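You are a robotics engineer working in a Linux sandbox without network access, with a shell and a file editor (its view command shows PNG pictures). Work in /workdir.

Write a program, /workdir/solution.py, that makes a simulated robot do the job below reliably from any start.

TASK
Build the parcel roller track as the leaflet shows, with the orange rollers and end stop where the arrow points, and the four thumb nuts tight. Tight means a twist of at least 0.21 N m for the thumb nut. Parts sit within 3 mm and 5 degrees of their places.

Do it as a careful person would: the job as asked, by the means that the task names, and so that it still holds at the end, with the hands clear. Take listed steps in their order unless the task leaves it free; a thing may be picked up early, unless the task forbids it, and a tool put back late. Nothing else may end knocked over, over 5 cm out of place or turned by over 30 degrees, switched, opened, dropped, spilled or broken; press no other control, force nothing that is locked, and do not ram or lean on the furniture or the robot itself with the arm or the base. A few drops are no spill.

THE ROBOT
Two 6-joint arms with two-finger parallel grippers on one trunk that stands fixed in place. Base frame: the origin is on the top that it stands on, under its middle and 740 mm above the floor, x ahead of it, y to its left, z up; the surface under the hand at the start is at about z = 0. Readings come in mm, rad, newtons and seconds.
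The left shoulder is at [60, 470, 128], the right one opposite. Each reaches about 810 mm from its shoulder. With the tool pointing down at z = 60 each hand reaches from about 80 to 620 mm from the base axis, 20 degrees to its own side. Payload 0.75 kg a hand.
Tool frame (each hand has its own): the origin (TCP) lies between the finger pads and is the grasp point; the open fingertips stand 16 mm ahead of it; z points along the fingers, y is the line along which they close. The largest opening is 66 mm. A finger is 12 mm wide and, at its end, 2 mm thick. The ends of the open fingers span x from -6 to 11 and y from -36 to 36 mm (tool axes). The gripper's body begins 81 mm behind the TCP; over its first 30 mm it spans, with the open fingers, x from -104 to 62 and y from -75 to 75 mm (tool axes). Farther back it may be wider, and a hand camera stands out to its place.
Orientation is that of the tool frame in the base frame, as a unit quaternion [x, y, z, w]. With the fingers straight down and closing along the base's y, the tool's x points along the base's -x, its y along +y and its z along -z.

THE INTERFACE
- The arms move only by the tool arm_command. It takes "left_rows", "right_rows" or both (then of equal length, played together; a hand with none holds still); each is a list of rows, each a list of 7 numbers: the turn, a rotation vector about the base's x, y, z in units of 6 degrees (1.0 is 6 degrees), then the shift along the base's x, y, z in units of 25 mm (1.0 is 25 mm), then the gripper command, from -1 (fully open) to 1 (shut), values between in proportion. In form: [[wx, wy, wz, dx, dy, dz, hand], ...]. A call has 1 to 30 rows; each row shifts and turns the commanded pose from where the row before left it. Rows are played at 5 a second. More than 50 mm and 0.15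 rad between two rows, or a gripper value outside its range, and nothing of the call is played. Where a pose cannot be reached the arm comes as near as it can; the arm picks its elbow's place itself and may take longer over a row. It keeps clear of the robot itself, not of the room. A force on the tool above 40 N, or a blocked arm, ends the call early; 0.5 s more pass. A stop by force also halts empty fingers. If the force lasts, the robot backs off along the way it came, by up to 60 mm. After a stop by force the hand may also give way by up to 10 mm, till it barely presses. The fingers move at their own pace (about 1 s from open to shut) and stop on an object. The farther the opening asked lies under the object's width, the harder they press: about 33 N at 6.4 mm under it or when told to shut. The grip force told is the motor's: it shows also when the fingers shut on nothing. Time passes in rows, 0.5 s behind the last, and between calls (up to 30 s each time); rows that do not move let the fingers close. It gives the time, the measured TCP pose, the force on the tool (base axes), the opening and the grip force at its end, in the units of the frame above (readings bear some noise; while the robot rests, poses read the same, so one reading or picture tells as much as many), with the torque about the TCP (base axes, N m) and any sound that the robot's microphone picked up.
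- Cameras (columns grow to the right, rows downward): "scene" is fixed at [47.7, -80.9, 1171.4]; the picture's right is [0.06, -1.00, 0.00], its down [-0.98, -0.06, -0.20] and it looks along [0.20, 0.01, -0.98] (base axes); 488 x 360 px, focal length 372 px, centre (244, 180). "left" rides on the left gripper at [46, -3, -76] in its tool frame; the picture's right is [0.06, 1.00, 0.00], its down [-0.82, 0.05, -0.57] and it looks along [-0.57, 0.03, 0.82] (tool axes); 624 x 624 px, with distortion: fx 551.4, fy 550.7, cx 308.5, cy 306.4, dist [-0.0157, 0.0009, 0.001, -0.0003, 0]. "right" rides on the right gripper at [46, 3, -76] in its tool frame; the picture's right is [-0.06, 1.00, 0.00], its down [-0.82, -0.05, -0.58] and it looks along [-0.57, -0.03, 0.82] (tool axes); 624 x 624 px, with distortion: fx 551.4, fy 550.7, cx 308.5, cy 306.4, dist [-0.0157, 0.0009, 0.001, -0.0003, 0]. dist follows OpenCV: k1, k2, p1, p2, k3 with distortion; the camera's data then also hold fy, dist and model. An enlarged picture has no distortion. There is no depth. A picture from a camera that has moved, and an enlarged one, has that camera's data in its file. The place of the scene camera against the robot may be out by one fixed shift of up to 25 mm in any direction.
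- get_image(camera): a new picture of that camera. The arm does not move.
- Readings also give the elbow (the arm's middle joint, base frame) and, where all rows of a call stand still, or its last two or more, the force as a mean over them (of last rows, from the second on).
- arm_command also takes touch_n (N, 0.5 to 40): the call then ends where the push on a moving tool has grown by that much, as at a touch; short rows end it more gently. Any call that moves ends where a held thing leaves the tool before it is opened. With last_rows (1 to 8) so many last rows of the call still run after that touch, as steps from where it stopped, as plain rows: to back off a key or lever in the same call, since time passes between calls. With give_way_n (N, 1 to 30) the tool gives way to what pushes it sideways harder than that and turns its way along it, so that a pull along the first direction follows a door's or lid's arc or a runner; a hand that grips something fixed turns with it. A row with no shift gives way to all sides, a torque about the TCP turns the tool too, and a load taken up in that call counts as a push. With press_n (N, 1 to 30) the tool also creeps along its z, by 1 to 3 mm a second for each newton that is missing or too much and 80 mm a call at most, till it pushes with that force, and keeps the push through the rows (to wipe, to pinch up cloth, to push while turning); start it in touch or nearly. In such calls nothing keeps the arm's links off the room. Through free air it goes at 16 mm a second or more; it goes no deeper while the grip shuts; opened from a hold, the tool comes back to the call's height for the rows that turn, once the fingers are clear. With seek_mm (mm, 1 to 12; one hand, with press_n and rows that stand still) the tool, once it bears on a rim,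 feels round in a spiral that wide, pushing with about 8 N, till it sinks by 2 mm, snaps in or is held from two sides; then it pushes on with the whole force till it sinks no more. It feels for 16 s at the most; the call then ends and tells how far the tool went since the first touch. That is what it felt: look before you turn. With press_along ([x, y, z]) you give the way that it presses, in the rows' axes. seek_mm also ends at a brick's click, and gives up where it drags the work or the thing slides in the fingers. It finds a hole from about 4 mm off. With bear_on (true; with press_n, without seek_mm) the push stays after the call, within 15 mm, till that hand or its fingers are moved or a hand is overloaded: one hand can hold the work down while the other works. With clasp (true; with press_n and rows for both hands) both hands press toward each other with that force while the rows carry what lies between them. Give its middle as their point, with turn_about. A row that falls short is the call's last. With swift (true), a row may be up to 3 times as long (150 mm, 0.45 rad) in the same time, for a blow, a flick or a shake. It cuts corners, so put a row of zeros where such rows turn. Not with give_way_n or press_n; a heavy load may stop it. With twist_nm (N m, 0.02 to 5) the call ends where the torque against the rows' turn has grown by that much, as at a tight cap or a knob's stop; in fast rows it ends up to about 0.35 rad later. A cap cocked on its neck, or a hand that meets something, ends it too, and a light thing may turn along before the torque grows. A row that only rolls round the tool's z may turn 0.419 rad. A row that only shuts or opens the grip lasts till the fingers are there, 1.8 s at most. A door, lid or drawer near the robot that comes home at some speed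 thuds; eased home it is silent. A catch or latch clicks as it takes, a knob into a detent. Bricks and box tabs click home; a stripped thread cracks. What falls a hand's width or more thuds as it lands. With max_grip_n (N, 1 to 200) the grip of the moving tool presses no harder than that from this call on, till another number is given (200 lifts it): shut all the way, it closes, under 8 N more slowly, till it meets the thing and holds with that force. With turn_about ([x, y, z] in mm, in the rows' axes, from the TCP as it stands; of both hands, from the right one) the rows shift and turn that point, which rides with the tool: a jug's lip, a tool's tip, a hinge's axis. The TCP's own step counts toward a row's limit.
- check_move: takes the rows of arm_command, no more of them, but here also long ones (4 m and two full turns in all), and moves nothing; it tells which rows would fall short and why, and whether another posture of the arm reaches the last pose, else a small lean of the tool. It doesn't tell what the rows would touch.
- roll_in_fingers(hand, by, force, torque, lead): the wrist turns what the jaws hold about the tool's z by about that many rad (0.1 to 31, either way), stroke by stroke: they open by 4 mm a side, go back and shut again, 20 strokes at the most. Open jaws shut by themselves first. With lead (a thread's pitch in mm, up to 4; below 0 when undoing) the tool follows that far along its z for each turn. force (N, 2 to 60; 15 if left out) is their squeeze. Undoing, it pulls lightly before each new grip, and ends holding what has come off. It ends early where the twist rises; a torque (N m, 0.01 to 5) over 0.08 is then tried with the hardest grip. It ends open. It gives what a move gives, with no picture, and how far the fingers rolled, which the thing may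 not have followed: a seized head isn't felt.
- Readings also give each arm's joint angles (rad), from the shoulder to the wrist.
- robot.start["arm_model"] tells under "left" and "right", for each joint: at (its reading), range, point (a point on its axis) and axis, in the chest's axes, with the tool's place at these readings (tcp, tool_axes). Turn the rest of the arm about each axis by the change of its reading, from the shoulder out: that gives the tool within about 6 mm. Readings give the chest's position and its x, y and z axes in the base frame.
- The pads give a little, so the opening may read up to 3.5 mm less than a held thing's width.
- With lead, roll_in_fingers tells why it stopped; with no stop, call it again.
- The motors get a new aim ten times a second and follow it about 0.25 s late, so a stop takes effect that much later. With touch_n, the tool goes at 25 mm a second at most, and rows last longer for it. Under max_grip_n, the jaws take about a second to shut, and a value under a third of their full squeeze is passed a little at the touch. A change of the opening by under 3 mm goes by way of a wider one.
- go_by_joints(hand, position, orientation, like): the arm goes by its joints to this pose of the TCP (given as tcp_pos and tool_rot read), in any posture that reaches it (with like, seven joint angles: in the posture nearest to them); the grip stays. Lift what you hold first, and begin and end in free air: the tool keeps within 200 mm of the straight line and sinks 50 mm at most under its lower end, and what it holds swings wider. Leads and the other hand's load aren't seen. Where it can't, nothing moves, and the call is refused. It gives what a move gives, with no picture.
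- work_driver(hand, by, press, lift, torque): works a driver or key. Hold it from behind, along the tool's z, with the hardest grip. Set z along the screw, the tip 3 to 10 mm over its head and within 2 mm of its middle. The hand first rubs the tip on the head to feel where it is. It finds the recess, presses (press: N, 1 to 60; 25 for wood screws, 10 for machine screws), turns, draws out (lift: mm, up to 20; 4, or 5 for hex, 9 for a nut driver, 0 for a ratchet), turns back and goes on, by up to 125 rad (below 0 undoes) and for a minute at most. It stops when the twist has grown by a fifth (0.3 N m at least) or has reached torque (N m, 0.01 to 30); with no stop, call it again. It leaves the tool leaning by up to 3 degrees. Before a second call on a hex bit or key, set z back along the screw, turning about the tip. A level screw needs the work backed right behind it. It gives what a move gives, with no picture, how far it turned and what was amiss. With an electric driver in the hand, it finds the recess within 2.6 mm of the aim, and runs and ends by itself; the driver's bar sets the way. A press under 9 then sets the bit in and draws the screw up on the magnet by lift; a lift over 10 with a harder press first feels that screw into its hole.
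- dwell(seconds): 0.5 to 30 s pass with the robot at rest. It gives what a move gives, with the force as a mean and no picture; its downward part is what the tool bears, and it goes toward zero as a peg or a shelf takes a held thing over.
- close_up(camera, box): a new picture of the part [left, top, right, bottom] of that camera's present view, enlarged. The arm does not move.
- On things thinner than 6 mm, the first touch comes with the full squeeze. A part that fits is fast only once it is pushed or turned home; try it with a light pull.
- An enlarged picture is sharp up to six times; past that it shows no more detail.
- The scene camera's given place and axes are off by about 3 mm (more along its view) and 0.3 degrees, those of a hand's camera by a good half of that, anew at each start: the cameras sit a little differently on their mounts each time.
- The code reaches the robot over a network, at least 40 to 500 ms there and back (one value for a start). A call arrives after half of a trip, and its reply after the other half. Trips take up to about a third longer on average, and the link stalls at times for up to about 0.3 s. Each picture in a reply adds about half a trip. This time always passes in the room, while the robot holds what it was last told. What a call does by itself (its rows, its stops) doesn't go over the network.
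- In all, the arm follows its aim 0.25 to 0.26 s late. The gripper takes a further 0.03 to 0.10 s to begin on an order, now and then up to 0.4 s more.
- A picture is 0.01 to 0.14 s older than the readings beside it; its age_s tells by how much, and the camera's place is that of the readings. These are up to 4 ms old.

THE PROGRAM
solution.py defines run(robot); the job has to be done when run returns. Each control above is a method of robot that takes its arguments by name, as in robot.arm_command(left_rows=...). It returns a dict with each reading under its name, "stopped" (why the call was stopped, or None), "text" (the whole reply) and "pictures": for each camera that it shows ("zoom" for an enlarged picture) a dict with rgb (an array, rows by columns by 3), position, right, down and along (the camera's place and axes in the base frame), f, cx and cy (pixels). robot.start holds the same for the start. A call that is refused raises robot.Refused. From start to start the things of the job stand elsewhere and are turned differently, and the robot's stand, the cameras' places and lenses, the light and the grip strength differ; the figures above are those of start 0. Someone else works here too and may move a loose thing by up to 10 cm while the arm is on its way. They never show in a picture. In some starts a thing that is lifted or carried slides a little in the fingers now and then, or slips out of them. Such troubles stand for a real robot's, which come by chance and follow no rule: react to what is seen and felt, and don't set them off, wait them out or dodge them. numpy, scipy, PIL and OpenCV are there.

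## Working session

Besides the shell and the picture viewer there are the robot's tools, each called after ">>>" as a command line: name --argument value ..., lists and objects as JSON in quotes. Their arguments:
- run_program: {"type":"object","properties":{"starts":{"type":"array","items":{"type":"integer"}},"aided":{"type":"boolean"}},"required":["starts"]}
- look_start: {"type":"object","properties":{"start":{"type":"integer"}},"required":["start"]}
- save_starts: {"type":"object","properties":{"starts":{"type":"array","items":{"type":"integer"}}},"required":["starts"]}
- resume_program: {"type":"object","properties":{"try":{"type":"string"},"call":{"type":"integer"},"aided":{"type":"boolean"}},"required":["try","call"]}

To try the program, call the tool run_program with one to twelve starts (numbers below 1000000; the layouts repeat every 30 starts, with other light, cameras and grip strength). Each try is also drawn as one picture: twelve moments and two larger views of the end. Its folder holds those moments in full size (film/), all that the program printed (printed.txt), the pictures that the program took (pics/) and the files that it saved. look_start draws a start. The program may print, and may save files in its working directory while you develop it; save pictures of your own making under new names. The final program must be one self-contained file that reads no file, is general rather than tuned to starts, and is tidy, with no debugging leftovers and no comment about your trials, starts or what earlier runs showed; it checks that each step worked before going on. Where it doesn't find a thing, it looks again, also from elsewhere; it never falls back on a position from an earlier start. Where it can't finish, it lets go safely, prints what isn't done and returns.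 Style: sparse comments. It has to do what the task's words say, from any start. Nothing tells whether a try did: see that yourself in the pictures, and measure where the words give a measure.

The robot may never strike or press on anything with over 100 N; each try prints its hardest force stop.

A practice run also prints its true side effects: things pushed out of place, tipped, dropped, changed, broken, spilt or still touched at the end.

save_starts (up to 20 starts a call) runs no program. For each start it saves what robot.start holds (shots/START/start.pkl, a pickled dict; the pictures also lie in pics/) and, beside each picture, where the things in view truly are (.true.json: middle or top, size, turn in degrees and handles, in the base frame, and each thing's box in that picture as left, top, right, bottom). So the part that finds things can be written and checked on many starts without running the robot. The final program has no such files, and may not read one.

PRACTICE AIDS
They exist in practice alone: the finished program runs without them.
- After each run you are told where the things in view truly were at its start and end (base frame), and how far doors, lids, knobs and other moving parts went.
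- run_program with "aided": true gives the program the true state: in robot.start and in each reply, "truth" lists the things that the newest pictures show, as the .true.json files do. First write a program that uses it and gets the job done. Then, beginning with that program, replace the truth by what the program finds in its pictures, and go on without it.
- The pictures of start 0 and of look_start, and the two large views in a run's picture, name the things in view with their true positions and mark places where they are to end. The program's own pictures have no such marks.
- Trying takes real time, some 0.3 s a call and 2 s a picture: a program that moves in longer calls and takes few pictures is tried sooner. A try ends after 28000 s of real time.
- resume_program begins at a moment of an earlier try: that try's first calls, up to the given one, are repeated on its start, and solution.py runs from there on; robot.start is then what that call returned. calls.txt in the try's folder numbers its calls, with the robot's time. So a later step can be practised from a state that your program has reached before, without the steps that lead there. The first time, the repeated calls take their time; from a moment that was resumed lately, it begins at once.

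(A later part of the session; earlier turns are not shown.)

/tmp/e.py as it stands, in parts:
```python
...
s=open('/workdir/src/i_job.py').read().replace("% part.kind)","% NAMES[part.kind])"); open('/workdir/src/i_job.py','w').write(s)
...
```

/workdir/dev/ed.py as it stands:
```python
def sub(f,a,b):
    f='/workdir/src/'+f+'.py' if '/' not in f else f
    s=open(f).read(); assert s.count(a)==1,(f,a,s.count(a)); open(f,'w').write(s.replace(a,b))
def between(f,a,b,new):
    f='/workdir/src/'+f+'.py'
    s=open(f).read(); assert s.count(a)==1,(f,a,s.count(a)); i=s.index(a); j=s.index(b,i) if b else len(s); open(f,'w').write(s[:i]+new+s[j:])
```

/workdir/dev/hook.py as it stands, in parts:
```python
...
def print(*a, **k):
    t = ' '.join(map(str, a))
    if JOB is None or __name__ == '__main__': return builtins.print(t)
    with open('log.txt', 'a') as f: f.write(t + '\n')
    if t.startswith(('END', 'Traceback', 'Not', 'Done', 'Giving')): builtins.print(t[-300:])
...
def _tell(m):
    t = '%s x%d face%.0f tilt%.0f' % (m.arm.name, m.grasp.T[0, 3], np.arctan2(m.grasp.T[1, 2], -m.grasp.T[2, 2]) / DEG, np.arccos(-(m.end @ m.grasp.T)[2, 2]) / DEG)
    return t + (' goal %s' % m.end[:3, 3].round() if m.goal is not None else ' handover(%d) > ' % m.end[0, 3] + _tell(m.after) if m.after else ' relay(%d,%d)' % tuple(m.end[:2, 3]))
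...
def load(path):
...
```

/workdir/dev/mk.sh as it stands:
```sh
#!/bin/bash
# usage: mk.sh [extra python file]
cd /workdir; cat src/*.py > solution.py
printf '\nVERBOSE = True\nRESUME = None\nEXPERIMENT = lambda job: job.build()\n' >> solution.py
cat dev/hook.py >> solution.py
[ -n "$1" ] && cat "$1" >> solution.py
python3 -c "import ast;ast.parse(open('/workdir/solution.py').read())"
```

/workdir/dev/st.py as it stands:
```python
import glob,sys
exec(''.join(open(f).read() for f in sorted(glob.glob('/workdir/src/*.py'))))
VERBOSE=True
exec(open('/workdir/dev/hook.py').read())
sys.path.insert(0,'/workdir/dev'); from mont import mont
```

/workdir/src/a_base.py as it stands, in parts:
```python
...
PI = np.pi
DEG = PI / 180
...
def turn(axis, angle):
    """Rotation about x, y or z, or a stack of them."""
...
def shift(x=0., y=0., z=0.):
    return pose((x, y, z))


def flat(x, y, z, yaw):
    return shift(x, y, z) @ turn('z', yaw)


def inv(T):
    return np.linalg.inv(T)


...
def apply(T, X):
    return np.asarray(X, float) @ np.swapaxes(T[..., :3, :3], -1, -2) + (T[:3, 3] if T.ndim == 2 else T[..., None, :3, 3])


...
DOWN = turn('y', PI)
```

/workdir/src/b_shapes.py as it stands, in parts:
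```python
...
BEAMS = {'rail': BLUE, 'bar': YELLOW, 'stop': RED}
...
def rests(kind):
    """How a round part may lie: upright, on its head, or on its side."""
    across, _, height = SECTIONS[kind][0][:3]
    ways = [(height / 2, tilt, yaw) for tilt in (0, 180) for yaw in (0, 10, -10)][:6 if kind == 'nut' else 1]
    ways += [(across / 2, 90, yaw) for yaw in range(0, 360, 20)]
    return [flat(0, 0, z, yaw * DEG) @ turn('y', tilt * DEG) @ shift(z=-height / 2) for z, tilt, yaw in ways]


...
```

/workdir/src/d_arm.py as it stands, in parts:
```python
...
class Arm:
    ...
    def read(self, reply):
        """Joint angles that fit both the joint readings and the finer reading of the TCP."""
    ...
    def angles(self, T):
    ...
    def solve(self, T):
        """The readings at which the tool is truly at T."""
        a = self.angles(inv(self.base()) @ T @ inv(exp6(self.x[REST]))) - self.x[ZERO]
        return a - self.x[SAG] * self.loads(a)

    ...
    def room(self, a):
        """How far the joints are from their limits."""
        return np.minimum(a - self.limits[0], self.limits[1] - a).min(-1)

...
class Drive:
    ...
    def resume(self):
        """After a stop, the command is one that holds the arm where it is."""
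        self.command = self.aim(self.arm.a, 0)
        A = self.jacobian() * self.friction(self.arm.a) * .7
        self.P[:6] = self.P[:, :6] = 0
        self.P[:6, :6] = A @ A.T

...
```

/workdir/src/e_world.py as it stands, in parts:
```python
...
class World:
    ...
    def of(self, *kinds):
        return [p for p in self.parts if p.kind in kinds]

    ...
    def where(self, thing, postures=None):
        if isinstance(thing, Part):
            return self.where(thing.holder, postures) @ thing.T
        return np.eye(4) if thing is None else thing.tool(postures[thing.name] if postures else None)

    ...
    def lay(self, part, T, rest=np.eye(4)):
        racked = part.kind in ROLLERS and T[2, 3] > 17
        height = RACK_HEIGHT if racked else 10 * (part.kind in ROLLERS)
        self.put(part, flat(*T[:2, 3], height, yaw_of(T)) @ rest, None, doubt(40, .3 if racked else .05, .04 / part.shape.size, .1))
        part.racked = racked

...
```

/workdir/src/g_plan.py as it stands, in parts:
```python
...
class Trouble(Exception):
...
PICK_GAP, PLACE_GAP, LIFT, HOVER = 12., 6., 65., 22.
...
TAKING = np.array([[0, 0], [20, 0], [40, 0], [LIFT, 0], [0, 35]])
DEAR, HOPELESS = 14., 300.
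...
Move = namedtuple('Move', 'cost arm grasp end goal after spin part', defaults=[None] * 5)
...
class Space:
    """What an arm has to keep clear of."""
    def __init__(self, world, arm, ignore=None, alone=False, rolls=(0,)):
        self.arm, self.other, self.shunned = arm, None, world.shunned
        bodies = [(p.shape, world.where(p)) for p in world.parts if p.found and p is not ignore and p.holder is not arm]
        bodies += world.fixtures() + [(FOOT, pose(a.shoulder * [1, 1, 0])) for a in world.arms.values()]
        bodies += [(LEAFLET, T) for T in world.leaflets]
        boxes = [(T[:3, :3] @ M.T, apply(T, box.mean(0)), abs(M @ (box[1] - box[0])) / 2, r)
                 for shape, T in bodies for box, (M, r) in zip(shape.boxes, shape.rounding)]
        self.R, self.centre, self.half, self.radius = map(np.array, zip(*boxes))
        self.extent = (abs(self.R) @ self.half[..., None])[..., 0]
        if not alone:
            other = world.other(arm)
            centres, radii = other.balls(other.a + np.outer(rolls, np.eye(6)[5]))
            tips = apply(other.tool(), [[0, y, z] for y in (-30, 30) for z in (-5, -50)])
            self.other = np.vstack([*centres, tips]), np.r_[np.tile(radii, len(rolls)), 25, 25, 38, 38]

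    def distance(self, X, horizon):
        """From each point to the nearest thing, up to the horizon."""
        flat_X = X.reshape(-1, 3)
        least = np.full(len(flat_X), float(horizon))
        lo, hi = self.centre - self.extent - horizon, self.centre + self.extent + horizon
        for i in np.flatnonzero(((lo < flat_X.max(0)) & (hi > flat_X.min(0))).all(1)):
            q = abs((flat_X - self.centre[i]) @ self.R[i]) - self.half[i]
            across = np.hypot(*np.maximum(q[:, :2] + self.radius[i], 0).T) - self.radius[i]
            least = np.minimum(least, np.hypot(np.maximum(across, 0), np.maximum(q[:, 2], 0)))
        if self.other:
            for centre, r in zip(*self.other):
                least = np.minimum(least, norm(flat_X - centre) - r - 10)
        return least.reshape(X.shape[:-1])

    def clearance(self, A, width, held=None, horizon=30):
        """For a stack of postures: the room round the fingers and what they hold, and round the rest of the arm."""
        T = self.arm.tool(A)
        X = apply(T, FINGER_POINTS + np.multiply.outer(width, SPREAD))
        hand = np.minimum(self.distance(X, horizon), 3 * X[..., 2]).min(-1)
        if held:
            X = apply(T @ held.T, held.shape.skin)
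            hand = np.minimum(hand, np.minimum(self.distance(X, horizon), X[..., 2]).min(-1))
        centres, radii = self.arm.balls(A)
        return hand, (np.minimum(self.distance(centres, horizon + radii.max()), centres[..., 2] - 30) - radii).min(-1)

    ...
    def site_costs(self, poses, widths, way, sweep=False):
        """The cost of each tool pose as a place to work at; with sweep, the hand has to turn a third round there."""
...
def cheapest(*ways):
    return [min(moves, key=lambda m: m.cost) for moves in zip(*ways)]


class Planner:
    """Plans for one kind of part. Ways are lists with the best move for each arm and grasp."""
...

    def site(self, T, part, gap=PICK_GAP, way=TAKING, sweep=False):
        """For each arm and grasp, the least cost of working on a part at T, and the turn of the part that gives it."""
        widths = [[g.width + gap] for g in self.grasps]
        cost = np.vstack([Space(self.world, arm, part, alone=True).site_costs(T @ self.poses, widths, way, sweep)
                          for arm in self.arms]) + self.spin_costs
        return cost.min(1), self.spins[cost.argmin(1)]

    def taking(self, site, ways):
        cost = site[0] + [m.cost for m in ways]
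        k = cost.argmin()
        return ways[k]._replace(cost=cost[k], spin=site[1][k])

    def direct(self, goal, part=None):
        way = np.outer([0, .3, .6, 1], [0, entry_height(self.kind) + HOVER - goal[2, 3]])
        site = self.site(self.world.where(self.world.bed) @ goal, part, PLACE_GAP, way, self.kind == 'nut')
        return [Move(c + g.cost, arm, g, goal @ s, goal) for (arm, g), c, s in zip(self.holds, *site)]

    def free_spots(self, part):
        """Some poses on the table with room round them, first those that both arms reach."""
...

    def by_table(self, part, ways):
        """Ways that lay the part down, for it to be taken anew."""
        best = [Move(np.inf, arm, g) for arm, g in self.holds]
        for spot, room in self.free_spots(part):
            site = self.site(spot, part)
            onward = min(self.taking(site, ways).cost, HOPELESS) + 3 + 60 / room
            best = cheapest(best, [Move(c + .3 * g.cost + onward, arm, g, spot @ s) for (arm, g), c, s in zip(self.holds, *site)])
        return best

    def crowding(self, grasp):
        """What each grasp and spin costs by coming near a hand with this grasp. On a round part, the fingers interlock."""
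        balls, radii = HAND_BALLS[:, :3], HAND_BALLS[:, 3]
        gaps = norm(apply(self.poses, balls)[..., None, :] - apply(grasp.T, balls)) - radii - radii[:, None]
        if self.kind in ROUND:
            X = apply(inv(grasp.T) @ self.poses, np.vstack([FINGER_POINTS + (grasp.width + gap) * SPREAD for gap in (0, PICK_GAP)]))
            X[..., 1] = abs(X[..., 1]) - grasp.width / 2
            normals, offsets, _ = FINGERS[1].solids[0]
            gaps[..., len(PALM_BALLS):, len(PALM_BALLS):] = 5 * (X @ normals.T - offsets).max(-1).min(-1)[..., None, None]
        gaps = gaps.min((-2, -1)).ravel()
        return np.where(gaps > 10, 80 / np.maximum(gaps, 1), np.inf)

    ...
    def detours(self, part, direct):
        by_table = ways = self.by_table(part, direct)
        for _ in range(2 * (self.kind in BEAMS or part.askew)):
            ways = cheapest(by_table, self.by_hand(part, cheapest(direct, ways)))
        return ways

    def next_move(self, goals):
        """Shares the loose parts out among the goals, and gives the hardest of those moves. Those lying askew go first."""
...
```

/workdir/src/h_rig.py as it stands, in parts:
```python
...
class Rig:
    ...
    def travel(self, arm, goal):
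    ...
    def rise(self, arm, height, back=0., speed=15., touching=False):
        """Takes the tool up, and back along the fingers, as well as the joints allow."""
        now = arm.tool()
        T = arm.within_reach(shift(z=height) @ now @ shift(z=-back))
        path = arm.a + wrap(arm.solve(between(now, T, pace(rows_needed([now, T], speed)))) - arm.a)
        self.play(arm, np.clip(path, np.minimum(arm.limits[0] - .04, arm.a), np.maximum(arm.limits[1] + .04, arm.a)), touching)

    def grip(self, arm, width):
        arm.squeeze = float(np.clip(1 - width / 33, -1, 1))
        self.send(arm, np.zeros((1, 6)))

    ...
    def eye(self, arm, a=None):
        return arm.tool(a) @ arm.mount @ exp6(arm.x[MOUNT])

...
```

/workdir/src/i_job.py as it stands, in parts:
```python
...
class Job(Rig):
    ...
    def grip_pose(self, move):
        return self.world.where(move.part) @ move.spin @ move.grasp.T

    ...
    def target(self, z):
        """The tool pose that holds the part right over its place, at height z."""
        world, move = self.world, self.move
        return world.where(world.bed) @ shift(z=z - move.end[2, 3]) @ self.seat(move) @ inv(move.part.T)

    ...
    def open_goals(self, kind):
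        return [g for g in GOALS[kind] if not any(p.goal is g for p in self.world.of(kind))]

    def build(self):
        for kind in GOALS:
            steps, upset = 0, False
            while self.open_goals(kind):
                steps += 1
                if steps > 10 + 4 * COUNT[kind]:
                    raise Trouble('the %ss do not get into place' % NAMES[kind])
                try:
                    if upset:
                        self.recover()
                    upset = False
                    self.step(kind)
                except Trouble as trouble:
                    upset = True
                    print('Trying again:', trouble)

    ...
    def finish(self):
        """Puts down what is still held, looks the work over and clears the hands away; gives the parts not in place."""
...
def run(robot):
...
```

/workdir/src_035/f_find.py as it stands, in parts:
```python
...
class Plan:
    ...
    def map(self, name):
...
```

```bash
cd /workdir; head -75 runs/036_start28/log.txt | cut -c1-220; tail -8 runs/036_start28/log.txt | cut -c1-200
```

```text
== nut call 813 t 0 lost ['nut']
   v816 l sh0.00 bed(182.1 -26.9 87.94)  low:
   acquire nut True [552. 312.  15.]
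   v819 l sh0.62 bed(182.1 -26.9 87.94) nut 50:1.00 low:
   acquire nut False [552. 312.  15.]
  pick nut at [552. 312.  15.] cost 51.6: left x6 face180 tilt60 handover(250) > right x2 face0 tilt10 relay(320,0)
      g821 z69.8 e[0.23 0.95 1.67] r[ 0.75  0.41 -1.51] f[ 1. -0.  1.]
   v822 l sh0.57 bed(182.1 -26.9 87.94) nut 67:0.82 low:
   acquire nut False [552. 312.  15.]
      g824 z40.4 e[0.82 0.93 2.25] r[ 0.22  0.04 -1.23] f[-4.  3.  1.]
   v825 l sh0.55 bed(182.1 -26.8 87.94) nut 73:0.77 low:
   acquire nut True [552. 312.  15.]
      g826 z25.6 e[ 1.17 -1.87  3.89] r[ 0.23 -0.41 -0.41] f[-2.  0.  2.]
      g827 z20.4 e[-1.43  0.53  0.08] r[ 0.3   0.16 -0.41] f[0. 0. 1.]
      g828 z20.4 e[0.19 0.45 0.67] r[ 0.26  0.11 -0.37] f[-3.  2.  0.]
   width 24.80
      rise830 z28.2 f[ 1. -0. -3.]
      rise831 z34.8 f[ 1. -0. -3.]
      rise832 z42.0 f[ 0.  1. -4.]
      rise833 z48.2 f[ 1. -1. -2.]
      rise834 z56.2 f[ 1. -0. -3.]
      rise835 z63.1 f[ 1. -1. -2.]
      rise836 z69.4 f[ 0. -0. -4.]
      rise837 z76.5 f[-0.  0. -4.]
      rise838 z84.0 f[ 0.  1. -4.]
      rise839 z91.0 f[ 0. -1. -3.]
      rise840 z97.6 f[-0.  0. -3.]
      rise841 z104.4 f[ 1. -0. -2.]
      rise842 z112.0 f[ 0.  0. -3.]
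      rise843 z118.8 f[ 1.  1. -3.]
      rise844 z125.5 f[ 0. -1. -4.]
   v845 l sh0.64 bed(182.1 -26.8 87.94) nut 60:0.96 slid[ 0.03 -0.11  0.23  0.29  0.16 -0.34] sd[0.86 1.46 0.57 0.36 0.43 0.22] low:
Trying again: arm_command was refused: row 1 steps farther than a row can; nothing moved
  instead left x5 face180 tilt60 handover(320) > right x0 face0 tilt0 goal [-142.   60.   69.]
== nut call 846 t 1331 lost []
   v849 l sh0.61 bed(181.8 -26.8 87.89) nut 60:0.98 slid[-0.04 -0.09  0.25  0.31  0.16 -0.34] sd[0.71 0.61 0.62 0.39 0.48 0.12] low:nut0.17
  pick nut at [322.   1. 168.] cost 1.9: right x0 face0 tilt0 goal [-142.   60.   69.]
      g852 z165.8 e[0.67 0.46 1.83] r[ 0.16 -0.11 -0.05] f[ 5.  2. -3.]
   v853 r sh0.79 bed(181.8 -26.8 87.88) nut 57:0.84 slid[   4.1     0.01   10.8     0.53 -150.18    0.22] sd[0.46 0.6  1.12 0.51 1.3  0.12] low:
      g855 z166.1 e[0.66 0.47 1.87] r[ 0.1  -0.21 -0.03] f[ 5.  3. -2.]
   v856 r sh0.77 bed(181.7 -26.7 87.88) nut 74:0.86 slid[   4.      0.02   10.74    0.53 -150.26    0.2 ] sd[0.41 0.59 0.91 0.51 1.21 0.12] low:
      g857 z167.0 e[ 0.57 -0.33 -0.03] r[-0.08 -0.21 -0.06] f[ 5.  5. -2.]
      g858 z167.2 e[0.6  0.18 0.26] r[-0.12 -0.26 -0.06] f[ 5.  4. -3.]
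   width 24.80
      rise861 z208.2 f[ 2. -4. -1.]
   v863 l sh0.74 bed(181.9 -27.1 88.01) nut 53:0.83 slid[-0.98  0.3  -0.27  0.06  0.13 -0.24] sd[0.37 0.33 0.45 0.35 0.43 0.15] low:rai0.00 ora0.48
   v864 r sh0.77 bed(181.9 -27.1 88.01) nut 72:0.90 slid[-0.98  0.3  -0.27  0.06  0.13 -0.24] sd[0.37 0.33 0.45 0.35 0.43 0.15] low:
      g871 z113.4 e[-0.05 -0.54  0.07] r[-0.19 -0.13 -0.09] f[-1.  1.  1.]
      g873 z106.4 e[ 0.23 -0.44  0.53] r[-0.12  0.01  0.1 ] f[-0.  0.  1.]
   v874 l sh0.79 bed(181.7 -26.6 87.94) nut 60:0.86 slid[-0.94  0.26 -0.39  0.07  0.12 -0.24] sd[0.4  0.25 0.33 0.35 0.47 0.18] low:
   v875 r sh0.73 bed(181.7 -26.6 87.94) nut 71:0.56 slid[-0.94  0.26 -0.39  0.07  0.12 -0.24] sd[0.4  0.25 0.33 0.35 0.47 0.18] low:
      g876 z103.0 e[ 0.38 -0.24  0.  ] r[-0.14 -0.02 -0.02] f[ 1. -0.  2.]
      g877 z100.0 e[-0.35 -0.36 -0.13] r[ 0.04 -0.06 -0.01] f[ 0. -1.  1.]
   pressed z 75.6 tool -0.32 0.60 watcher 0.44 0.52
   thread True z 76.3 [ 0.6 -0.8  3.4]
      g883 z113.1 e[-0.27  0.33 -0.27] r[ 0.17 -0.14 -0.13] f[ 0.  0. -2.]
      g885 z108.1 e[-0.73  0.49 -0.7 ] r[-0.1  -0.1  -0.41] f[-0.  1.  2.]
      g886 z95.1 e[-0.42  0.14 -1.09] r[-0.2   0.19  0.21] f[-1.  1.  2.]
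      g890 z112.0 e[-0.74 -0.21 -0.73] r[ 0.17  0.09 -0.01] f[ 0. -1. -2.]
      g892 z107.0 e[-0.54  0.04  0.17] r[-0.13  0.11  0.17] f[0. 0. 2.]
      g893 z94.0 e[-0.4   0.46  0.24] r[-0.11  0.03 -0.27] f[-1.  2.  1.]
      g897 z110.9 e[-0.62 -0.33 -0.29] r[-0.09 -0.1   0.25] f[-0.  1. -1.]
      g899 z105.9 e[ 0.26 -0.01  0.19] r[ 0.1  -0.05  0.02] f[-0.  0.  2.]
      g900 z92.9 e[0.17 0.12 0.63] r[ 0.13 -0.04  0.03] f[-0.  1.  2.]
      g904 z109.8 e[ 0.02 -0.15 -1.41] r[-0.02 -0.11  0.07] f[ 1.  1. -2.]
      g906 z104.8 e[0.15 0.3  1.26] r[ 0.02 -0.03 -0.2 ] f[-0. -1.  2.]
      g907 z91.8 e[-0.07  0.82 -0.83] r[ 0.01 -0.   -0.18] f[ 0. -0.  2.]
      g908 z91.8 e[ 0.12 -0.68 -0.64] r[-0.26  0.11  0.43] f[ 1.  3. -1.]
      g912 z108.7 e[ 0.15 -0.13  0.92] r[ 0.17 -0.13 -0.18] f[-1.  1. -2.]
      g914 z103.7 e[-0.62 -1.16 -1.28] r[-0.11  0.15 -0.02] f[ 1. -1.  0.]
      g915 z90.7 e[-0.27  0.27  0.82] r[-0.07  0.14 -0.3 ] f[0. 0. 1.]
      g919 z107.6 e[-0.49  0.13 -0.28] r[-0.24 -0.06  0.19] f[-0.  0. -2.]
      g921 z102.6 e[-0.19  0.14 -0.57] r[ 0.12  0.08 -0.05] f[0. 1. 1.]
      g922 z89.6 e[-0.3  -0.22  0.05] r[ 0.15  0.08 -0.05] f[0. 0. 1.]
      g926 z106.4 e[-0.09  0.32 -0.16] r[-0.01 -0.02  0.04] f[ 0.  0. -2.]
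   tighten True twist 0.36 room 5.6 h 68.8
      rise1071 z114.5 f[ 0. -1. -2.]
   v1073 l sh0.68 bed(181.3 -26.5 88.10) nut 78:0.79 off[ 0.23 -0.22  0.29  0.07 -0.02 -0.  ] low:bed0.39 rai0.48
      rise1074 z127.7 f[ 0. -0. -2.]
   v1080 r sh0.68 bed(181.4 -26.6 88.00)  low:rai0.47 ora0.39 ora0.39 ste0.47 ste0.41
   v1083 r sh0.65 bed(181.3 -26.6 88.03) nut 42:0.80 off[ 0.14 -0.21  0.31  0.16 -0.07 -0.  ] low:bed0.45 rai0.07 bar0.33 ora0.38
Left []
END call 1085 t 1780.8 cpu 52 MB 181
```

```bash
cd /workdir; cat > dev/w4.py <<'E'
exec(open('/workdir/dev/st.py').read())
L=pickle.load(open('/workdir/runs/036_start28/moves.pkl','rb'))
for m in L:
    if 842<=m[0]<=851: print(m[0],m[2],m[3],m[4],m[5])
J,n=load('/workdir/runs/035_start28/state_0813_nut.pkl')
for arm in J.arms: print(arm.name,arm.a,arm.angles(arm.drive.command))
J,n=load('/workdir/runs/036_start28/state_0846_nut.pkl')
for arm in J.arms: print(arm.name,arm.a,arm.angles(arm.drive.command))
E
python3 dev/w4.py; sed -n 30,40p runs/036_start28/calls.txt;  sed -n 843,850p runs/036_start28/calls.txt
```

```text
842 left [-0.5   0.46  1.41  0.55  1.13 -1.45] [-0.49  0.46  1.42  0.56  1.12 -1.44] [-0.49  0.43  1.39  0.55  1.13 -1.46]
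843 left [-0.49  0.45  1.4   0.55  1.14 -1.43] [-0.49  0.45  1.41  0.55  1.13 -1.42] [-0.49  0.42  1.38  0.54  1.14 -1.44]
844 left [-0.49  0.44  1.39  0.55  1.15 -1.41] [-0.49  0.45  1.39  0.55  1.14 -1.4 ] [-0.49  0.42  1.37  0.54  1.16 -1.42]
848 left [-1.19  0.15  1.9   1.32  0.35  1.51] [-1.18  0.15  1.89  1.22  0.35  1.62] [-1.19  0.13  1.89  1.29  0.35  1.53]
850 right [ 0.56  0.11  1.14  0.85  1.94 -0.3 ] [ 0.56  0.11  1.15  0.84  1.94 -0.3 ] [ 0.56  0.11  1.13  0.86  1.95 -0.3 ]
851 right [ 0.53  0.84  1.15  1.48  1.8  -0.5 ] [ 0.53  0.84  1.16  1.48  1.8  -0.51] [ 0.53  0.83  1.15  1.49  1.8  -0.51]
left [-0.17  0.51  1.02 -0.04  1.6  -0.1 ] [-0.17  0.48  1.02 -0.04  1.6  -0.1 ]
right [ 1.08 -0.31  2.06  0.23  0.83 -0.5 ] [ 1.07 -0.31  2.05  0.23  0.83 -0.49]
left [-0.49  0.44  1.39  0.55  1.14 -1.4 ] [-0.49  0.42  1.37  0.54  1.16 -1.42]
right [ 1.08 -0.31  2.06  0.22  0.84 -0.1 ] [ 1.08 -0.32  2.05  0.22  0.84 -0.1 ]
30 74.4 s arm_command
31 74.5 s get_image
32 78.0 s arm_command
33 78.1 s get_image
34 80.9 s arm_command
35 81.0 s get_image
36 84.4 s arm_command
37 84.5 s get_image
38 88.5 s arm_command
39 88.7 s get_image
40 92.7 s arm_command
843 1328.2 s arm_command
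844 1329.5 s arm_command
845 1329.7 s get_image
846 1331.0 s arm_command
847 1351.0 s arm_command
848 1353.5 s arm_command
849 1353.7 s get_image
850 1357.0 s arm_command
```

```bash
cd /workdir; cat > dev/x9.py <<'E'

_pl = Job.place
DROPS = {'spacer': 5, 'nut': 8}
_rng = np.random.default_rng(SEED)
def _drop(s, move):
    part, arm = move.part, move.arm
    if arm.held and DROPS.get(part.kind) and len(s.open_goals(part.kind)) <= (2 if part.kind == 'spacer' else 3):
        DROPS[part.kind] -= 1
        space = Space(s.world, arm); goal = s.target(100)[:3, 3]; bed = s.world.where(s.world.bed)
        for _ in range(500):
            p = np.r_[_rng.uniform(200, 480), _rng.uniform(-250, 250), _rng.uniform(60, 150)]
            over = (abs(apply(inv(bed), p))[:2] < [190, 110]).all()
            T = flat(*p, _rng.uniform(0, 2 * PI)) @ turn('y', _rng.uniform(-1.4, 1.4)) @ DOWN
            a = arm.solve(T)
            if over == OVER and arm.room(a) > .1 and min(space.clearance(a, 66)) > 15: break
        s.travel(arm, a); print('DROP', part.kind, p.round(), 'tilt %.0f' % (np.arccos(-T[2, 2]) / DEG))
        s.grip(arm, 60); s.rise(arm, 20); s.grip(arm, 0)
        raise Trouble('dropped for practice')
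    _pl(s, move)
Job.place = _drop
def EXPERIMENT(job):
    for arm in job.arms: arm.read(job.robot.start); arm.drive.resume()
    job.build(); print('Left', job.finish())
E
ls runs/035_start21 | grep state; (echo; echo "SEED=1; OVER=False; RESUME='/workdir/runs/035_start21/$(ls runs/035_start21 | grep spacer | head -1)'"; cat dev/x9.py) > dev/xx.py; bash dev/mk.sh dev/xx.py; head -3 dev/xx.py
```

```text
state_0042_rail.pkl
state_0095_rail.pkl
state_0104_rail.pkl
state_0155_steel.pkl
state_0189_steel.pkl
state_0221_steel.pkl
state_0252_steel.pkl
state_0287_steel.pkl
state_0318_orange.pkl
state_0351_orange.pkl
state_0385_bar.pkl
state_0430_bar.pkl
state_0475_stop.pkl
state_0513_spacer.pkl
state_0551_spacer.pkl
state_0587_nut.pkl
state_0697_nut.pkl
state_0797_nut.pkl
state_0940_nut.pkl
state_1050_end.pkl

SEED=1; OVER=False; RESUME='/workdir/runs/035_start21/state_0513_spacer.pkl'
```

>>> resume_program --try "035_start21" --call 513 --aided true

```text
start 21: the program ran to its end; ended at 1482 s after 164 calls; force stops 0; side effects: none; picture: runs/037_start21/film.png
truly, at the start (base frame, mm): track bed middle [247.0, 10.0, 39.0], turned 86.0 degrees; notched rail middle [360.0, 252.0, 15.0], turned -1.0 degrees; guide bar middle [342.0, 296.0, 8.0], turned -2.0 degrees; spacer middle [430.0, 4.0, 6.0], turned 40.0 degrees; notched rail middle [365.0, -223.0, 15.0], turned -1.0 degrees; guide bar middle [361.0, -279.0, 8.0], turned 1.0 degrees; spacer middle [443.0, 82.0, 6.0], turned -62.0 degrees; end stop middle [496.0, 49.0, 12.0], turned 1.0 degrees; steel roller middle [257.0, 400.0, 24.0], turned 0.0 degrees; steel roller middle [257.0, -380.0, 24.0], turned 0.0 degrees; steel roller middle [369.0, 400.0, 24.0], turned 0.0 degrees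; steel roller middle [371.0, -380.0, 24.0], turned 0.0 degrees; steel roller middle [425.0, 400.0, 24.0], turned 0.0 degrees; brake roller middle [315.0, 400.0, 24.0], turned 0.0 degrees; brake roller middle [313.0, -380.0, 24.0], turned 0.0 degrees; thumb nut middle [397.0, 146.0, 8.0], turned 25.0 degrees
truly, at the end (base frame, mm): track bed middle [247.0, 10.0, 39.0], turned 86.0 degrees; notched rail middle [306.0, 6.0, 26.0], turned -94.0 degrees; guide bar middle [187.0, 15.0, 49.0], turned -94.0 degrees; notched rail middle [187.0, 15.0, 26.0], turned 86.0 degrees; guide bar middle [307.0, 6.0, 49.0], turned 86.0 degrees; spacer middle [367.0, 230.0, 9.0], turned 58.0 degrees; end stop middle [257.0, 152.0, 69.0], turned 86.0 degrees; steel roller middle [249.0, 47.0, 33.0], turned 85.0 degrees; steel roller middle [238.0, -97.0, 33.0], turned -94.0 degrees; steel roller middle [244.0, -26.0, 33.0], turned 86.0 degrees; steel roller middle [242.0, -61.0, 33.0], turned -95.0 degrees; steel roller middle [248.0, 10.0, 33.0], turned 86.0 degrees; brake roller middle [256.0, 118.0, 33.0], turned 85.0 degrees; brake roller middle [253.0, 83.0, 33.0], turned -95.0 degrees; thumb nut middle [397.0, 146.0, 8.0], turned 25.0 degrees; thumb nut middle [471.0, 188.0, 8.0], turned 96.0 degrees
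  EXPERIMENT(JOB)
    ~~~~~~~~~~^^^^^
  File "solution.py", line 2557, in EXPERIMENT
    job.build(); print('Left', job.finish())
    ~~~~~~~~~^^
  File "solution.py", line 2342, in build
    raise Trouble('the %ss do not get into place' % NAMES[kind])
sol.Trouble: the spacers do not get into place

END call 677 t 1482.1 cpu 635 MB 224
```

```bash
cd /workdir; grep -vE "^      " runs/037_start21/log.txt | head -50 | cut -c1-200
```

```text
== spacer call 513 t 0 lost []
  pick spacer at [438.  82.  -0.] cost 7.0: left x-2 face0 tilt20 goal [-142.   60.   57.]
   v518 l sh0.77 bed(241.8 9.3 85.97) spacer 53:0.88 low:
   v521 l sh0.69 bed(241.8 9.3 85.97) spacer 64:0.78 low:
   width 16.90
   v526 l sh0.61 bed(241.8 9.3 85.98) spacer 53:0.84 slid[-0.34  0.32  1.08 -0.01  0.17 -0.18] sd[0.91 0.53 0.59 0.35 0.41 0.2 ] low:
DROP spacer [343. 225.  73.] tilt 30
Trying again: dropped for practice
== spacer call 536 t 786 lost ['spacer']
   v539 l sh0.74 bed(241.8 9.1 85.99)  low:ora0.14
   acquire spacer True [366. 226.   9.]
   v542 l sh0.78 bed(241.9 9.0 85.96) spacer 33:0.97 low:ora0.43
   acquire spacer False [366. 226.   9.]
   v546 l sh0.79 bed(241.8 9.0 85.93)  low:ora0.30
   v549 l sh0.61 bed(241.8 9.0 85.93) spacer 34:0.88 low:bed0.13 ora0.13
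   acquire spacer False [366. 226.   9.]
Trying again: no arm can bring a spacer to its place
== spacer call 551 t 842 lost []
   v554 l sh0.77 bed(241.8 9.0 85.93)  low:ora0.32
   v557 l sh0.60 bed(241.8 9.0 85.93) spacer 34:0.88 low:bed0.16 ora0.14
   acquire spacer False [366. 226.   9.]
Trying again: no arm can bring a spacer to its place
== spacer call 559 t 882 lost []
   v562 l sh0.78 bed(241.8 9.0 85.93)  low:ora0.48
   v565 l sh0.60 bed(241.8 9.0 85.93) spacer 34:0.91 low:bed0.13 ora0.14
   acquire spacer False [366. 226.   9.]
Trying again: no arm can bring a spacer to its place
== spacer call 567 t 922 lost []
   v570 l sh0.81 bed(241.8 9.0 85.93)  low:
   v573 l sh0.69 bed(241.7 9.0 85.93) spacer 34:0.94 low:rai0.11 ora0.15
   acquire spacer False [366. 226.   9.]
Trying again: no arm can bring a spacer to its place
== spacer call 575 t 962 lost []
   v578 l sh0.81 bed(241.7 9.0 85.93)  low:
   v581 l sh0.58 bed(241.7 9.0 85.92) spacer 34:0.91 low:bed0.25 rai0.19 ora0.14
   acquire spacer False [366. 226.   9.]
Trying again: no arm can bring a spacer to its place
== spacer call 583 t 1002 lost []
   v586 l sh0.80 bed(241.7 9.0 85.92)  low:
   v589 l sh0.62 bed(241.7 9.0 85.92) spacer 34:0.88 low:bed0.14 ora0.15
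   acquire spacer False [366. 226.   9.]
Trying again: no arm can bring a spacer to its place
== spacer call 591 t 1043 lost []
   v594 l sh0.79 bed(241.7 9.0 85.92)  low:ora0.38
   v597 l sh0.61 bed(241.7 9.0 85.92) spacer 34:0.91 low:bed0.13 ora0.15
   acquire spacer False [366. 226.   9.]
Trying again: no arm can bring a spacer to its place
== spacer call 599 t 1083 lost []
   v602 l sh0.82 bed(241.7 9.0 85.92)  low:
   v605 l sh0.62 bed(241.7 9.0 85.92) spacer 34:0.91 low:bed0.18 ora0.14
```

```bash
cd /workdir; cat > dev/e2.py <<'E'
exec(open('/workdir/dev/ed.py').read())
between('g_plan', "    def site(self, T, part,", "    def taking(", '''    def site(self, T, part, gap=PICK_GAP, way=TAKING, sweep=False, lean=np.eye(4)):
        """For each arm and grasp, the least cost of working on a part at T, and the turn of the part that gives it."""
        widths, poses = [[g.width + gap] for g in self.grasps], T @ self.spins @ lean @ self.poses[:, :1]
        cost = np.vstack([Space(self.world, arm, part, alone=True).site_costs(poses, widths, way, sweep)
                          for arm in self.arms]) + self.spin_costs
        return cost.min(1), self.spins[cost.argmin(1)] @ lean

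''')
between('g_plan', "    def by_table(", "    def crowding(", '''    def by_table(self, part, ways):
        """Ways that lay the part down, for it to be taken anew. A spacer may be set on its rim, from where it tips upright."""
        best = [Move(np.inf, arm, g) for arm, g in self.holds]
        leans = [shift(z=6.1) @ turn('y', p * DEG) for p in (40, -40) if self.kind == 'spacer' and part.askew]
        for spot, room in self.free_spots(part):
            sites = [self.site(spot, part)] + [self.site(spot, part, lean=lean) for lean in leans]
            onward = min(self.taking(sites[0], ways).cost, HOPELESS) + 3 + 60 / room
            for site, extra in zip(sites, (0, 20, 20)):
                best = cheapest(best, [Move(c + .3 * g.cost + onward + extra, arm, g, spot @ s)
                                       for (arm, g), c, s in zip(self.holds, *site)])
        return best

''')
sub('g_plan', "range(2 * (self.kind in BEAMS or part.askew))", "range(2 if self.kind in BEAMS else self.kind == 'nut' and part.askew)")
E
python3 dev/e2.py; cat > dev/w3.py <<'E'
exec(open('/workdir/dev/st.py').read())
import time
J,n=load('/workdir/runs/037_start21/state_0551_spacer.pkl'); W=J.world
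part=[p for p in W.of('spacer') if p.askew][0]
for xy in (366,226),(400,-100),(150,-300),(520,-60),(520,300):
  for k in 1,4,7,10,14:
    W.lay(part,shift(*xy),rests('spacer')[k]); t=time.time()
    try:
        m=Planner(W,'spacer').next_move(J.open_goals('spacer'))
        print(xy,k,'%.1f'%m.cost,_tell(m),'%.1fs'%(time.time()-t),m.grasp.index,'pick tilt %.0f'%(np.arccos(-J.grip_pose(m)[2,2])/DEG))
    except Trouble as e: print(xy,k,e)
E
python3 dev/w3.py
```

```text
Still running in the background as job /tmp/bash_jobs.1000/0b7e364665da (pid 11713).
```

```bash
cat /tmp/bash_jobs.1000/0b7e364665da/stdout; kill -- -$(cat /tmp/bash_jobs.1000/0b7e364665da/pid); cd /workdir; cat > dev/w5.py <<'E'
exec(open('/workdir/dev/st.py').read())
import time,cProfile,pstats
J,n=load('/workdir/runs/037_start21/state_0551_spacer.pkl'); W=J.world
part=[p for p in W.of('spacer') if p.askew][0]
cProfile.run("m=Planner(W,'spacer').next_move(J.open_goals('spacer'))",'/tmp/prof')
print(_tell(m),m.cost)
pstats.Stats('/tmp/prof').sort_stats('cumtime').print_stats(14)
E
timeout 300 python3 dev/w5.py | cut -c1-140
```

```text
left x-10 face0 tilt30 relay(380,-105) 38.286765537043586
Tue Dec 22 06:39:47 2026    /tmp/prof

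         413250 function calls (410157 primitive calls) in 80.258 seconds

   Ordered by: cumulative time
   List reduced from 167 to 14 due to restriction <14>

   ncalls  tottime  percall  cumtime  percall filename:lineno(function)
        1    0.001    0.001   80.258   80.258 {built-in method builtins.exec}
        1    0.000    0.000   80.258   80.258 <string>:1(<module>)
        1    0.000    0.000   80.244   80.244 <string>:1535(next_move)
       51    0.028    0.001   79.902    1.567 <string>:1456(site)
      102    0.108    0.001   79.094    0.775 <string>:1371(site_costs)
      101    0.133    0.001   77.839    0.771 <string>:1351(clearance)
        1    0.000    0.000   77.006   77.006 <string>:1529(detours)
        1    0.026    0.026   77.006   77.006 <string>:1489(by_table)
      203   72.672    0.358   75.493    0.372 <string>:1337(distance)
        2    0.001    0.001    2.190    1.095 <string>:1468(direct)
    11496    1.778    0.000    1.778    0.000 {method 'reduce' of 'numpy.ufunc' objects}
      202    0.302    0.001    1.598    0.008 <string>:592(true_frames)
      506    0.947    0.002    1.498    0.003 <string>:545(frames)
      304    0.312    0.001    1.346    0.004 <string>:578(loads)
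```

```bash
cd /workdir; cat > dev/e2.py <<'E'
exec(open('/workdir/dev/ed.py').read())
between('g_plan', "        flat_X = X.reshape(-1, 3)", "    def clearance(", '''        P = np.ascontiguousarray(X.reshape(-1, 3).T, np.float32)
        least = np.full(P.shape[1], horizon, np.float32)
        near = (self.centre - self.extent - horizon < P.max(1)) & (self.centre + self.extent + horizon > P.min(1))
        for i in np.flatnonzero(near.all(1)):
            x, y, z = np.maximum(abs(self.R[i].T @ (P - self.centre[i, :, None])) - self.core[i, :, None], 0) ** 2
            least = np.minimum(least, np.sqrt(np.maximum(np.sqrt(x + y) - self.radius[i], 0) ** 2 + z))
        for centre, r in zip(*self.other) if self.other else ():
            least = np.minimum(least, np.sqrt(((P - np.float32(centre)[:, None]) ** 2).sum(0)) - float(r + 10))
        return least.reshape(X.shape[:-1]).astype(float)

''')
sub('g_plan', '''        self.R, self.centre, self.half, self.radius = map(np.array, zip(*boxes))
        self.extent = (abs(self.R) @ self.half[..., None])[..., 0]
''', '''        self.R, self.centre, half, self.radius = map(np.float32, zip(*boxes))
        self.extent, self.core = (abs(self.R) @ half[..., None])[..., 0], half - self.radius[:, None] * np.float32([1, 1, 0])
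''')
E
python3 dev/e2.py; timeout 300 python3 dev/w5.py | cut -c1-140; grep -n "\.half" src/g_plan.py src/h_rig.py src/i_job.py
```

```text
left x-10 face0 tilt30 relay(380,-105) 38.2867615648597
Tue Dec 22 06:40:25 2026    /tmp/prof

         413250 function calls (410157 primitive calls) in 17.022 seconds

   Ordered by: cumulative time
   List reduced from 168 to 14 due to restriction <14>

   ncalls  tottime  percall  cumtime  percall filename:lineno(function)
        1    0.000    0.000   17.022   17.022 {built-in method builtins.exec}
        1    0.000    0.000   17.022   17.022 <string>:1(<module>)
        1    0.000    0.000   17.017   17.017 <string>:1533(next_move)
       51    0.028    0.001   16.740    0.328 <string>:1454(site)
        1    0.000    0.000   16.216   16.216 <string>:1527(detours)
        1    0.033    0.033   16.216   16.216 <string>:1487(by_table)
      102    0.128    0.001   15.814    0.155 <string>:1369(site_costs)
      101    0.098    0.001   14.426    0.143 <string>:1349(clearance)
      203   11.027    0.054   11.645    0.057 <string>:1337(distance)
      202    0.305    0.002    1.762    0.009 <string>:592(true_frames)
      506    1.070    0.002    1.682    0.003 <string>:545(frames)
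      304    0.318    0.001    1.458    0.005 <string>:578(loads)
      102    0.103    0.001    1.234    0.012 <string>:1360(strain)
    10087    1.046    0.000    1.107    0.000 <string>:59(apply)
```

```bash
cd /workdir; bash dev/mk.sh dev/xx.py
```

```text
(no output)
```

>>> resume_program --try "035_start21" --call 513 --aided true

```text
start 21: the program ran to its end; ended at 1404 s after 321 calls; force stops 0; side effects: none; picture: runs/038_start21/film.png
truly, at the start (base frame, mm): track bed middle [247.0, 10.0, 39.0], turned 86.0 degrees; notched rail middle [360.0, 252.0, 15.0], turned -1.0 degrees; guide bar middle [342.0, 296.0, 8.0], turned -2.0 degrees; spacer middle [430.0, 4.0, 6.0], turned 40.0 degrees; notched rail middle [365.0, -223.0, 15.0], turned -1.0 degrees; guide bar middle [361.0, -279.0, 8.0], turned 1.0 degrees; spacer middle [443.0, 82.0, 6.0], turned -62.0 degrees; end stop middle [496.0, 49.0, 12.0], turned 1.0 degrees; steel roller middle [257.0, 400.0, 24.0], turned 0.0 degrees; steel roller middle [257.0, -380.0, 24.0], turned 0.0 degrees; steel roller middle [369.0, 400.0, 24.0], turned 0.0 degrees; steel roller middle [371.0, -380.0, 24.0], turned 0.0 degrees; steel roller middle [425.0, 400.0, 24.0], turned 0.0 degrees; brake roller middle [315.0, 400.0, 24.0], turned 0.0 degrees; brake roller middle [313.0, -380.0, 24.0], turned 0.0 degrees; thumb nut middle [397.0, 146.0, 8.0], turned 25.0 degrees
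truly, at the end (base frame, mm): track bed middle [247.0, 10.0, 39.0], turned 86.0 degrees; notched rail middle [306.0, 6.0, 26.0], turned -94.0 degrees; guide bar middle [187.0, 15.0, 49.0], turned -94.0 degrees; spacer middle [430.0, 4.0, 6.0], turned 40.0 degrees; notched rail middle [187.0, 15.0, 26.0], turned 86.0 degrees; guide bar middle [307.0, 6.0, 49.0], turned 86.0 degrees; spacer middle [430.0, -116.0, 9.0], turned 87.0 degrees; end stop middle [257.0, 152.0, 69.0], turned 86.0 degrees; steel roller middle [249.0, 47.0, 33.0], turned 85.0 degrees; steel roller middle [238.0, -97.0, 33.0], turned -94.0 degrees; steel roller middle [244.0, -26.0, 33.0], turned 86.0 degrees; steel roller middle [242.0, -61.0, 33.0], turned -95.0 degrees; steel roller middle [248.0, 10.0, 33.0], turned 86.0 degrees; brake roller middle [256.0, 118.0, 33.0], turned 85.0 degrees; brake roller middle [253.0, 83.0, 33.0], turned -95.0 degrees; thumb nut middle [397.0, 146.0, 8.0], turned 25.0 degrees
  EXPERIMENT(JOB)
    ~~~~~~~~~~^^^^^
  File "solution.py", line 2558, in EXPERIMENT
    job.build(); print('Left', job.finish())
    ~~~~~~~~~^^
  File "solution.py", line 2343, in build
    raise Trouble('the %ss do not get into place' % NAMES[kind])
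sol.Trouble: the spacers do not get into place

END call 834 t 1403.5 cpu 208 MB 142
```

```bash
cd /workdir; grep -E "^(==|DROP|Try|  pick|  inst|Left|Trace|   thread|   \[)|acquire.*True" runs/038_start21/log.txt | grep -v "torque grew" | head -120 | cut -c1-170
```

```text
== spacer call 513 t 0 lost []
  pick spacer at [438.  82.  -0.] cost 7.0: left x-2 face0 tilt20 goal [-142.   60.   57.]
DROP spacer [343. 225.  73.] tilt 30
Trying again: dropped for practice
== spacer call 536 t 782 lost ['spacer']
   acquire spacer True [364. 231.  -0.]
  pick spacer at [364. 231.  -0.] cost 7.2: left x-2 face0 tilt20 goal [-142.   60.   57.]
DROP spacer [411.  19.  90.] tilt 32
Trying again: dropped for practice
== spacer call 579 t 844 lost ['spacer']
   acquire spacer True [331.   2.  -0.]
  pick spacer at [331.   2.  -0.] cost 8.0: right x4 face0 tilt10 goal [-142.   60.   57.]
DROP spacer [ 344. -192.  116.] tilt 18
Trying again: dropped for practice
== spacer call 627 t 919 lost ['spacer']
   acquire spacer True [ 343. -186.   -0.]
  pick spacer at [ 343. -186.   -0.] cost 3.9: right x1 face0 tilt0 goal [-142.  -60.   57.]
DROP spacer [ 277. -246.  118.] tilt 54
Trying again: dropped for practice
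== spacer call 668 t 975 lost ['spacer']
   acquire spacer True [ 296. -236.   -0.]
  pick spacer at [ 296. -236.   -0.] cost 4.0: right x1 face0 tilt0 goal [-142.  -60.   57.]
DROP spacer [ 394. -161.   96.] tilt 38
Trying again: dropped for practice
== spacer call 709 t 1033 lost ['spacer']
   acquire spacer True [ 420. -115.    9.]
Trying again: no arm can bring a spacer to its place
== spacer call 724 t 1070 lost []
Trying again: no arm can bring a spacer to its place
== spacer call 733 t 1098 lost []
Trying again: no arm can bring a spacer to its place
== spacer call 743 t 1128 lost []
Trying again: no arm can bring a spacer to its place
== spacer call 752 t 1155 lost []
Trying again: no arm can bring a spacer to its place
== spacer call 761 t 1182 lost []
Trying again: no arm can bring a spacer to its place
== spacer call 771 t 1212 lost []
Trying again: no arm can bring a spacer to its place
== spacer call 780 t 1238 lost []
Trying again: no arm can bring a spacer to its place
== spacer call 789 t 1266 lost []
Trying again: no arm can bring a spacer to its place
== spacer call 799 t 1297 lost []
Trying again: no arm can bring a spacer to its place
== spacer call 808 t 1323 lost []
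Trying again: no arm can bring a spacer to its place
== spacer call 817 t 1351 lost []
Trying again: no arm can bring a spacer to its place
== spacer call 827 t 1381 lost []
Trying again: no arm can bring a spacer to its place
Traceback Traceback (most recent call last):
```

```bash
cd /workdir; cat > dev/w5.py <<'E'
exec(open('/workdir/dev/st.py').read())
J,n=load('/workdir/runs/038_start21/state_0724_spacer.pkl'); W=J.world
part=[p for p in W.of('spacer') if p.askew][0]; print(part.T)
P=Planner(W,'spacer'); site=P.site(W.where(part),part)
print(site[0].reshape(2,4,9))
ways=P.by_table(part,P.direct(J.open_goals('spacer')[0],part))
print(np.array([m.cost for m in ways]).reshape(2,4,9))
E
python3 dev/w5.py
```

```text
[[  -0.      0.05    1.    420.26]
 [  -0.      1.     -0.05 -115.59]
 [  -1.     -0.     -0.      9.5 ]
 [   0.      0.      0.      1.  ]]
[[[ inf  inf  inf  inf  inf  inf  inf  inf  inf]
  [ inf  inf  inf  inf  inf  inf  inf  inf  inf]
  [ inf  inf  inf  inf  inf  inf  inf  inf  inf]
  [ inf  inf  inf  inf  inf  inf  inf  inf  inf]]

 [[ inf  inf  inf  inf  inf  inf  inf  inf  inf]
  [2.51 3.41 3.23  inf  inf  inf  inf  inf  inf]
  [ inf  inf  inf  inf  inf  inf  inf  inf  inf]
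  [2.07 3.53 1.97  inf 2.04  inf 2.6   inf  inf]]]
[[[11.84 11.94 11.72 12.42 11.65 32.56 12.64 33.7  33.69]
  [  inf   inf   inf   inf   inf   inf 32.88   inf 33.66]
  [  inf   inf   inf   inf   inf   inf   inf   inf   inf]
  [  inf   inf   inf 31.98   inf 32.16   inf 33.59   inf]]

 [[10.32 10.47 10.47 10.91 11.01 31.19 12.04 32.04 32.09]
  [  inf   inf   inf   inf   inf   inf 31.36   inf 32.17]
  [  inf   inf   inf   inf   inf   inf   inf   inf   inf]
  [  inf   inf   inf 31.2    inf 31.46   inf 32.17   inf]]]
```

```bash
cd /workdir; cat > dev/e2.py <<'E'
exec(open('/workdir/dev/ed.py').read())
sub('g_plan', '''        leans = [shift(z=6.1) @ turn('y', p * DEG) for p in (40, -40) if self.kind == 'spacer' and part.askew]
''', '''        leans = [shift(z=10.7) @ turn('y', p * DEG) @ shift(z=-6) for p in (40, -40, 140, -140) if self.kind == 'spacer' and part.askew]
''')
sub('g_plan', '''            for site, extra in zip(sites, (0, 20, 20)):
                best = cheapest(best, [Move(c + .3 * g.cost + onward + extra, arm, g, spot @ s)
''', '''            for site in sites:
                best = cheapest(best, [Move(c + .3 * g.cost + onward + 20 * (site is not sites[0]), arm, g, spot @ s)
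''')
E
python3 dev/e2.py; sed -i "s/^DROPS = .*/DROPS = {'spacer': 0, 'nut': 8}/" dev/x9.py; (echo; echo "SEED=2; OVER=False; RESUME='/workdir/runs/038_start21/state_0709_spacer.pkl'"; cat dev/x9.py) > dev/xx.py; sed -i 's/if steps > 10 + 4 \* COUNT\[kind\]/if steps > 10 + 4 * COUNT[kind]/' src/i_job.py; bash dev/mk.sh dev/xx.py; sed -i 's/if steps > 10 + 4 \* COUNT\[kind\]/if steps > 40 + 4 * COUNT[kind]/' solution.py
```

```text
(no output)
```

>>> resume_program --try "038_start21" --call 709 --aided true

```text
start 21: the program ran to its end; ended at 2427 s after 908 calls; force stops 0; side effects: none; picture: runs/039_start21/film.png
truly, at the start (base frame, mm): track bed middle [247.0, 10.0, 39.0], turned 86.0 degrees; notched rail middle [360.0, 252.0, 15.0], turned -1.0 degrees; guide bar middle [342.0, 296.0, 8.0], turned -2.0 degrees; spacer middle [430.0, 4.0, 6.0], turned 40.0 degrees; notched rail middle [365.0, -223.0, 15.0], turned -1.0 degrees; guide bar middle [361.0, -279.0, 8.0], turned 1.0 degrees; spacer middle [443.0, 82.0, 6.0], turned -62.0 degrees; end stop middle [496.0, 49.0, 12.0], turned 1.0 degrees; steel roller middle [257.0, 400.0, 24.0], turned 0.0 degrees; steel roller middle [257.0, -380.0, 24.0], turned 0.0 degrees; steel roller middle [369.0, 400.0, 24.0], turned 0.0 degrees; steel roller middle [371.0, -380.0, 24.0], turned 0.0 degrees; steel roller middle [425.0, 400.0, 24.0], turned 0.0 degrees; brake roller middle [315.0, 400.0, 24.0], turned 0.0 degrees; brake roller middle [313.0, -380.0, 24.0], turned 0.0 degrees; thumb nut middle [397.0, 146.0, 8.0], turned 25.0 degrees
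truly, at the end (base frame, mm): track bed middle [247.0, 10.0, 39.0], turned 86.0 degrees; notched rail middle [306.0, 6.0, 26.0], turned -94.0 degrees; guide bar middle [188.0, 15.0, 49.0], turned -94.0 degrees; spacer middle [295.0, -137.0, 63.0], turned 81.0 degrees; notched rail middle [188.0, 15.0, 26.0], turned 86.0 degrees; guide bar middle [307.0, 6.0, 49.0], turned 86.0 degrees; end stop middle [257.0, 152.0, 69.0], turned 86.0 degrees; steel roller middle [248.0, 47.0, 33.0], turned 86.0 degrees; steel roller middle [238.0, -97.0, 33.0], turned -94.0 degrees; steel roller middle [244.0, -26.0, 33.0], turned 86.0 degrees; steel roller middle [242.0, -61.0, 33.0], turned -94.0 degrees; steel roller middle [248.0, 10.0, 33.0], turned 86.0 degrees; brake roller middle [255.0, 118.0, 33.0], turned 85.0 degrees; brake roller middle [252.0, 83.0, 33.0], turned -94.0 degrees; thumb nut middle [397.0, 146.0, 8.0], turned 25.0 degrees; thumb nut middle [524.0, 54.0, 10.0], turned -25.0 degrees
XPERIMENT(JOB)
    ~~~~~~~~~~^^^^^
  File "solution.py", line 2558, in EXPERIMENT
    job.build(); print('Left', job.finish())
    ~~~~~~~~~^^
  File "solution.py", line 2343, in build
    raise Trouble('the %ss do not get into place' % NAMES[kind])
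sol.Trouble: the thumb nuts do not get into place

END call 1617 t 2427.2 cpu 421 MB 205
```

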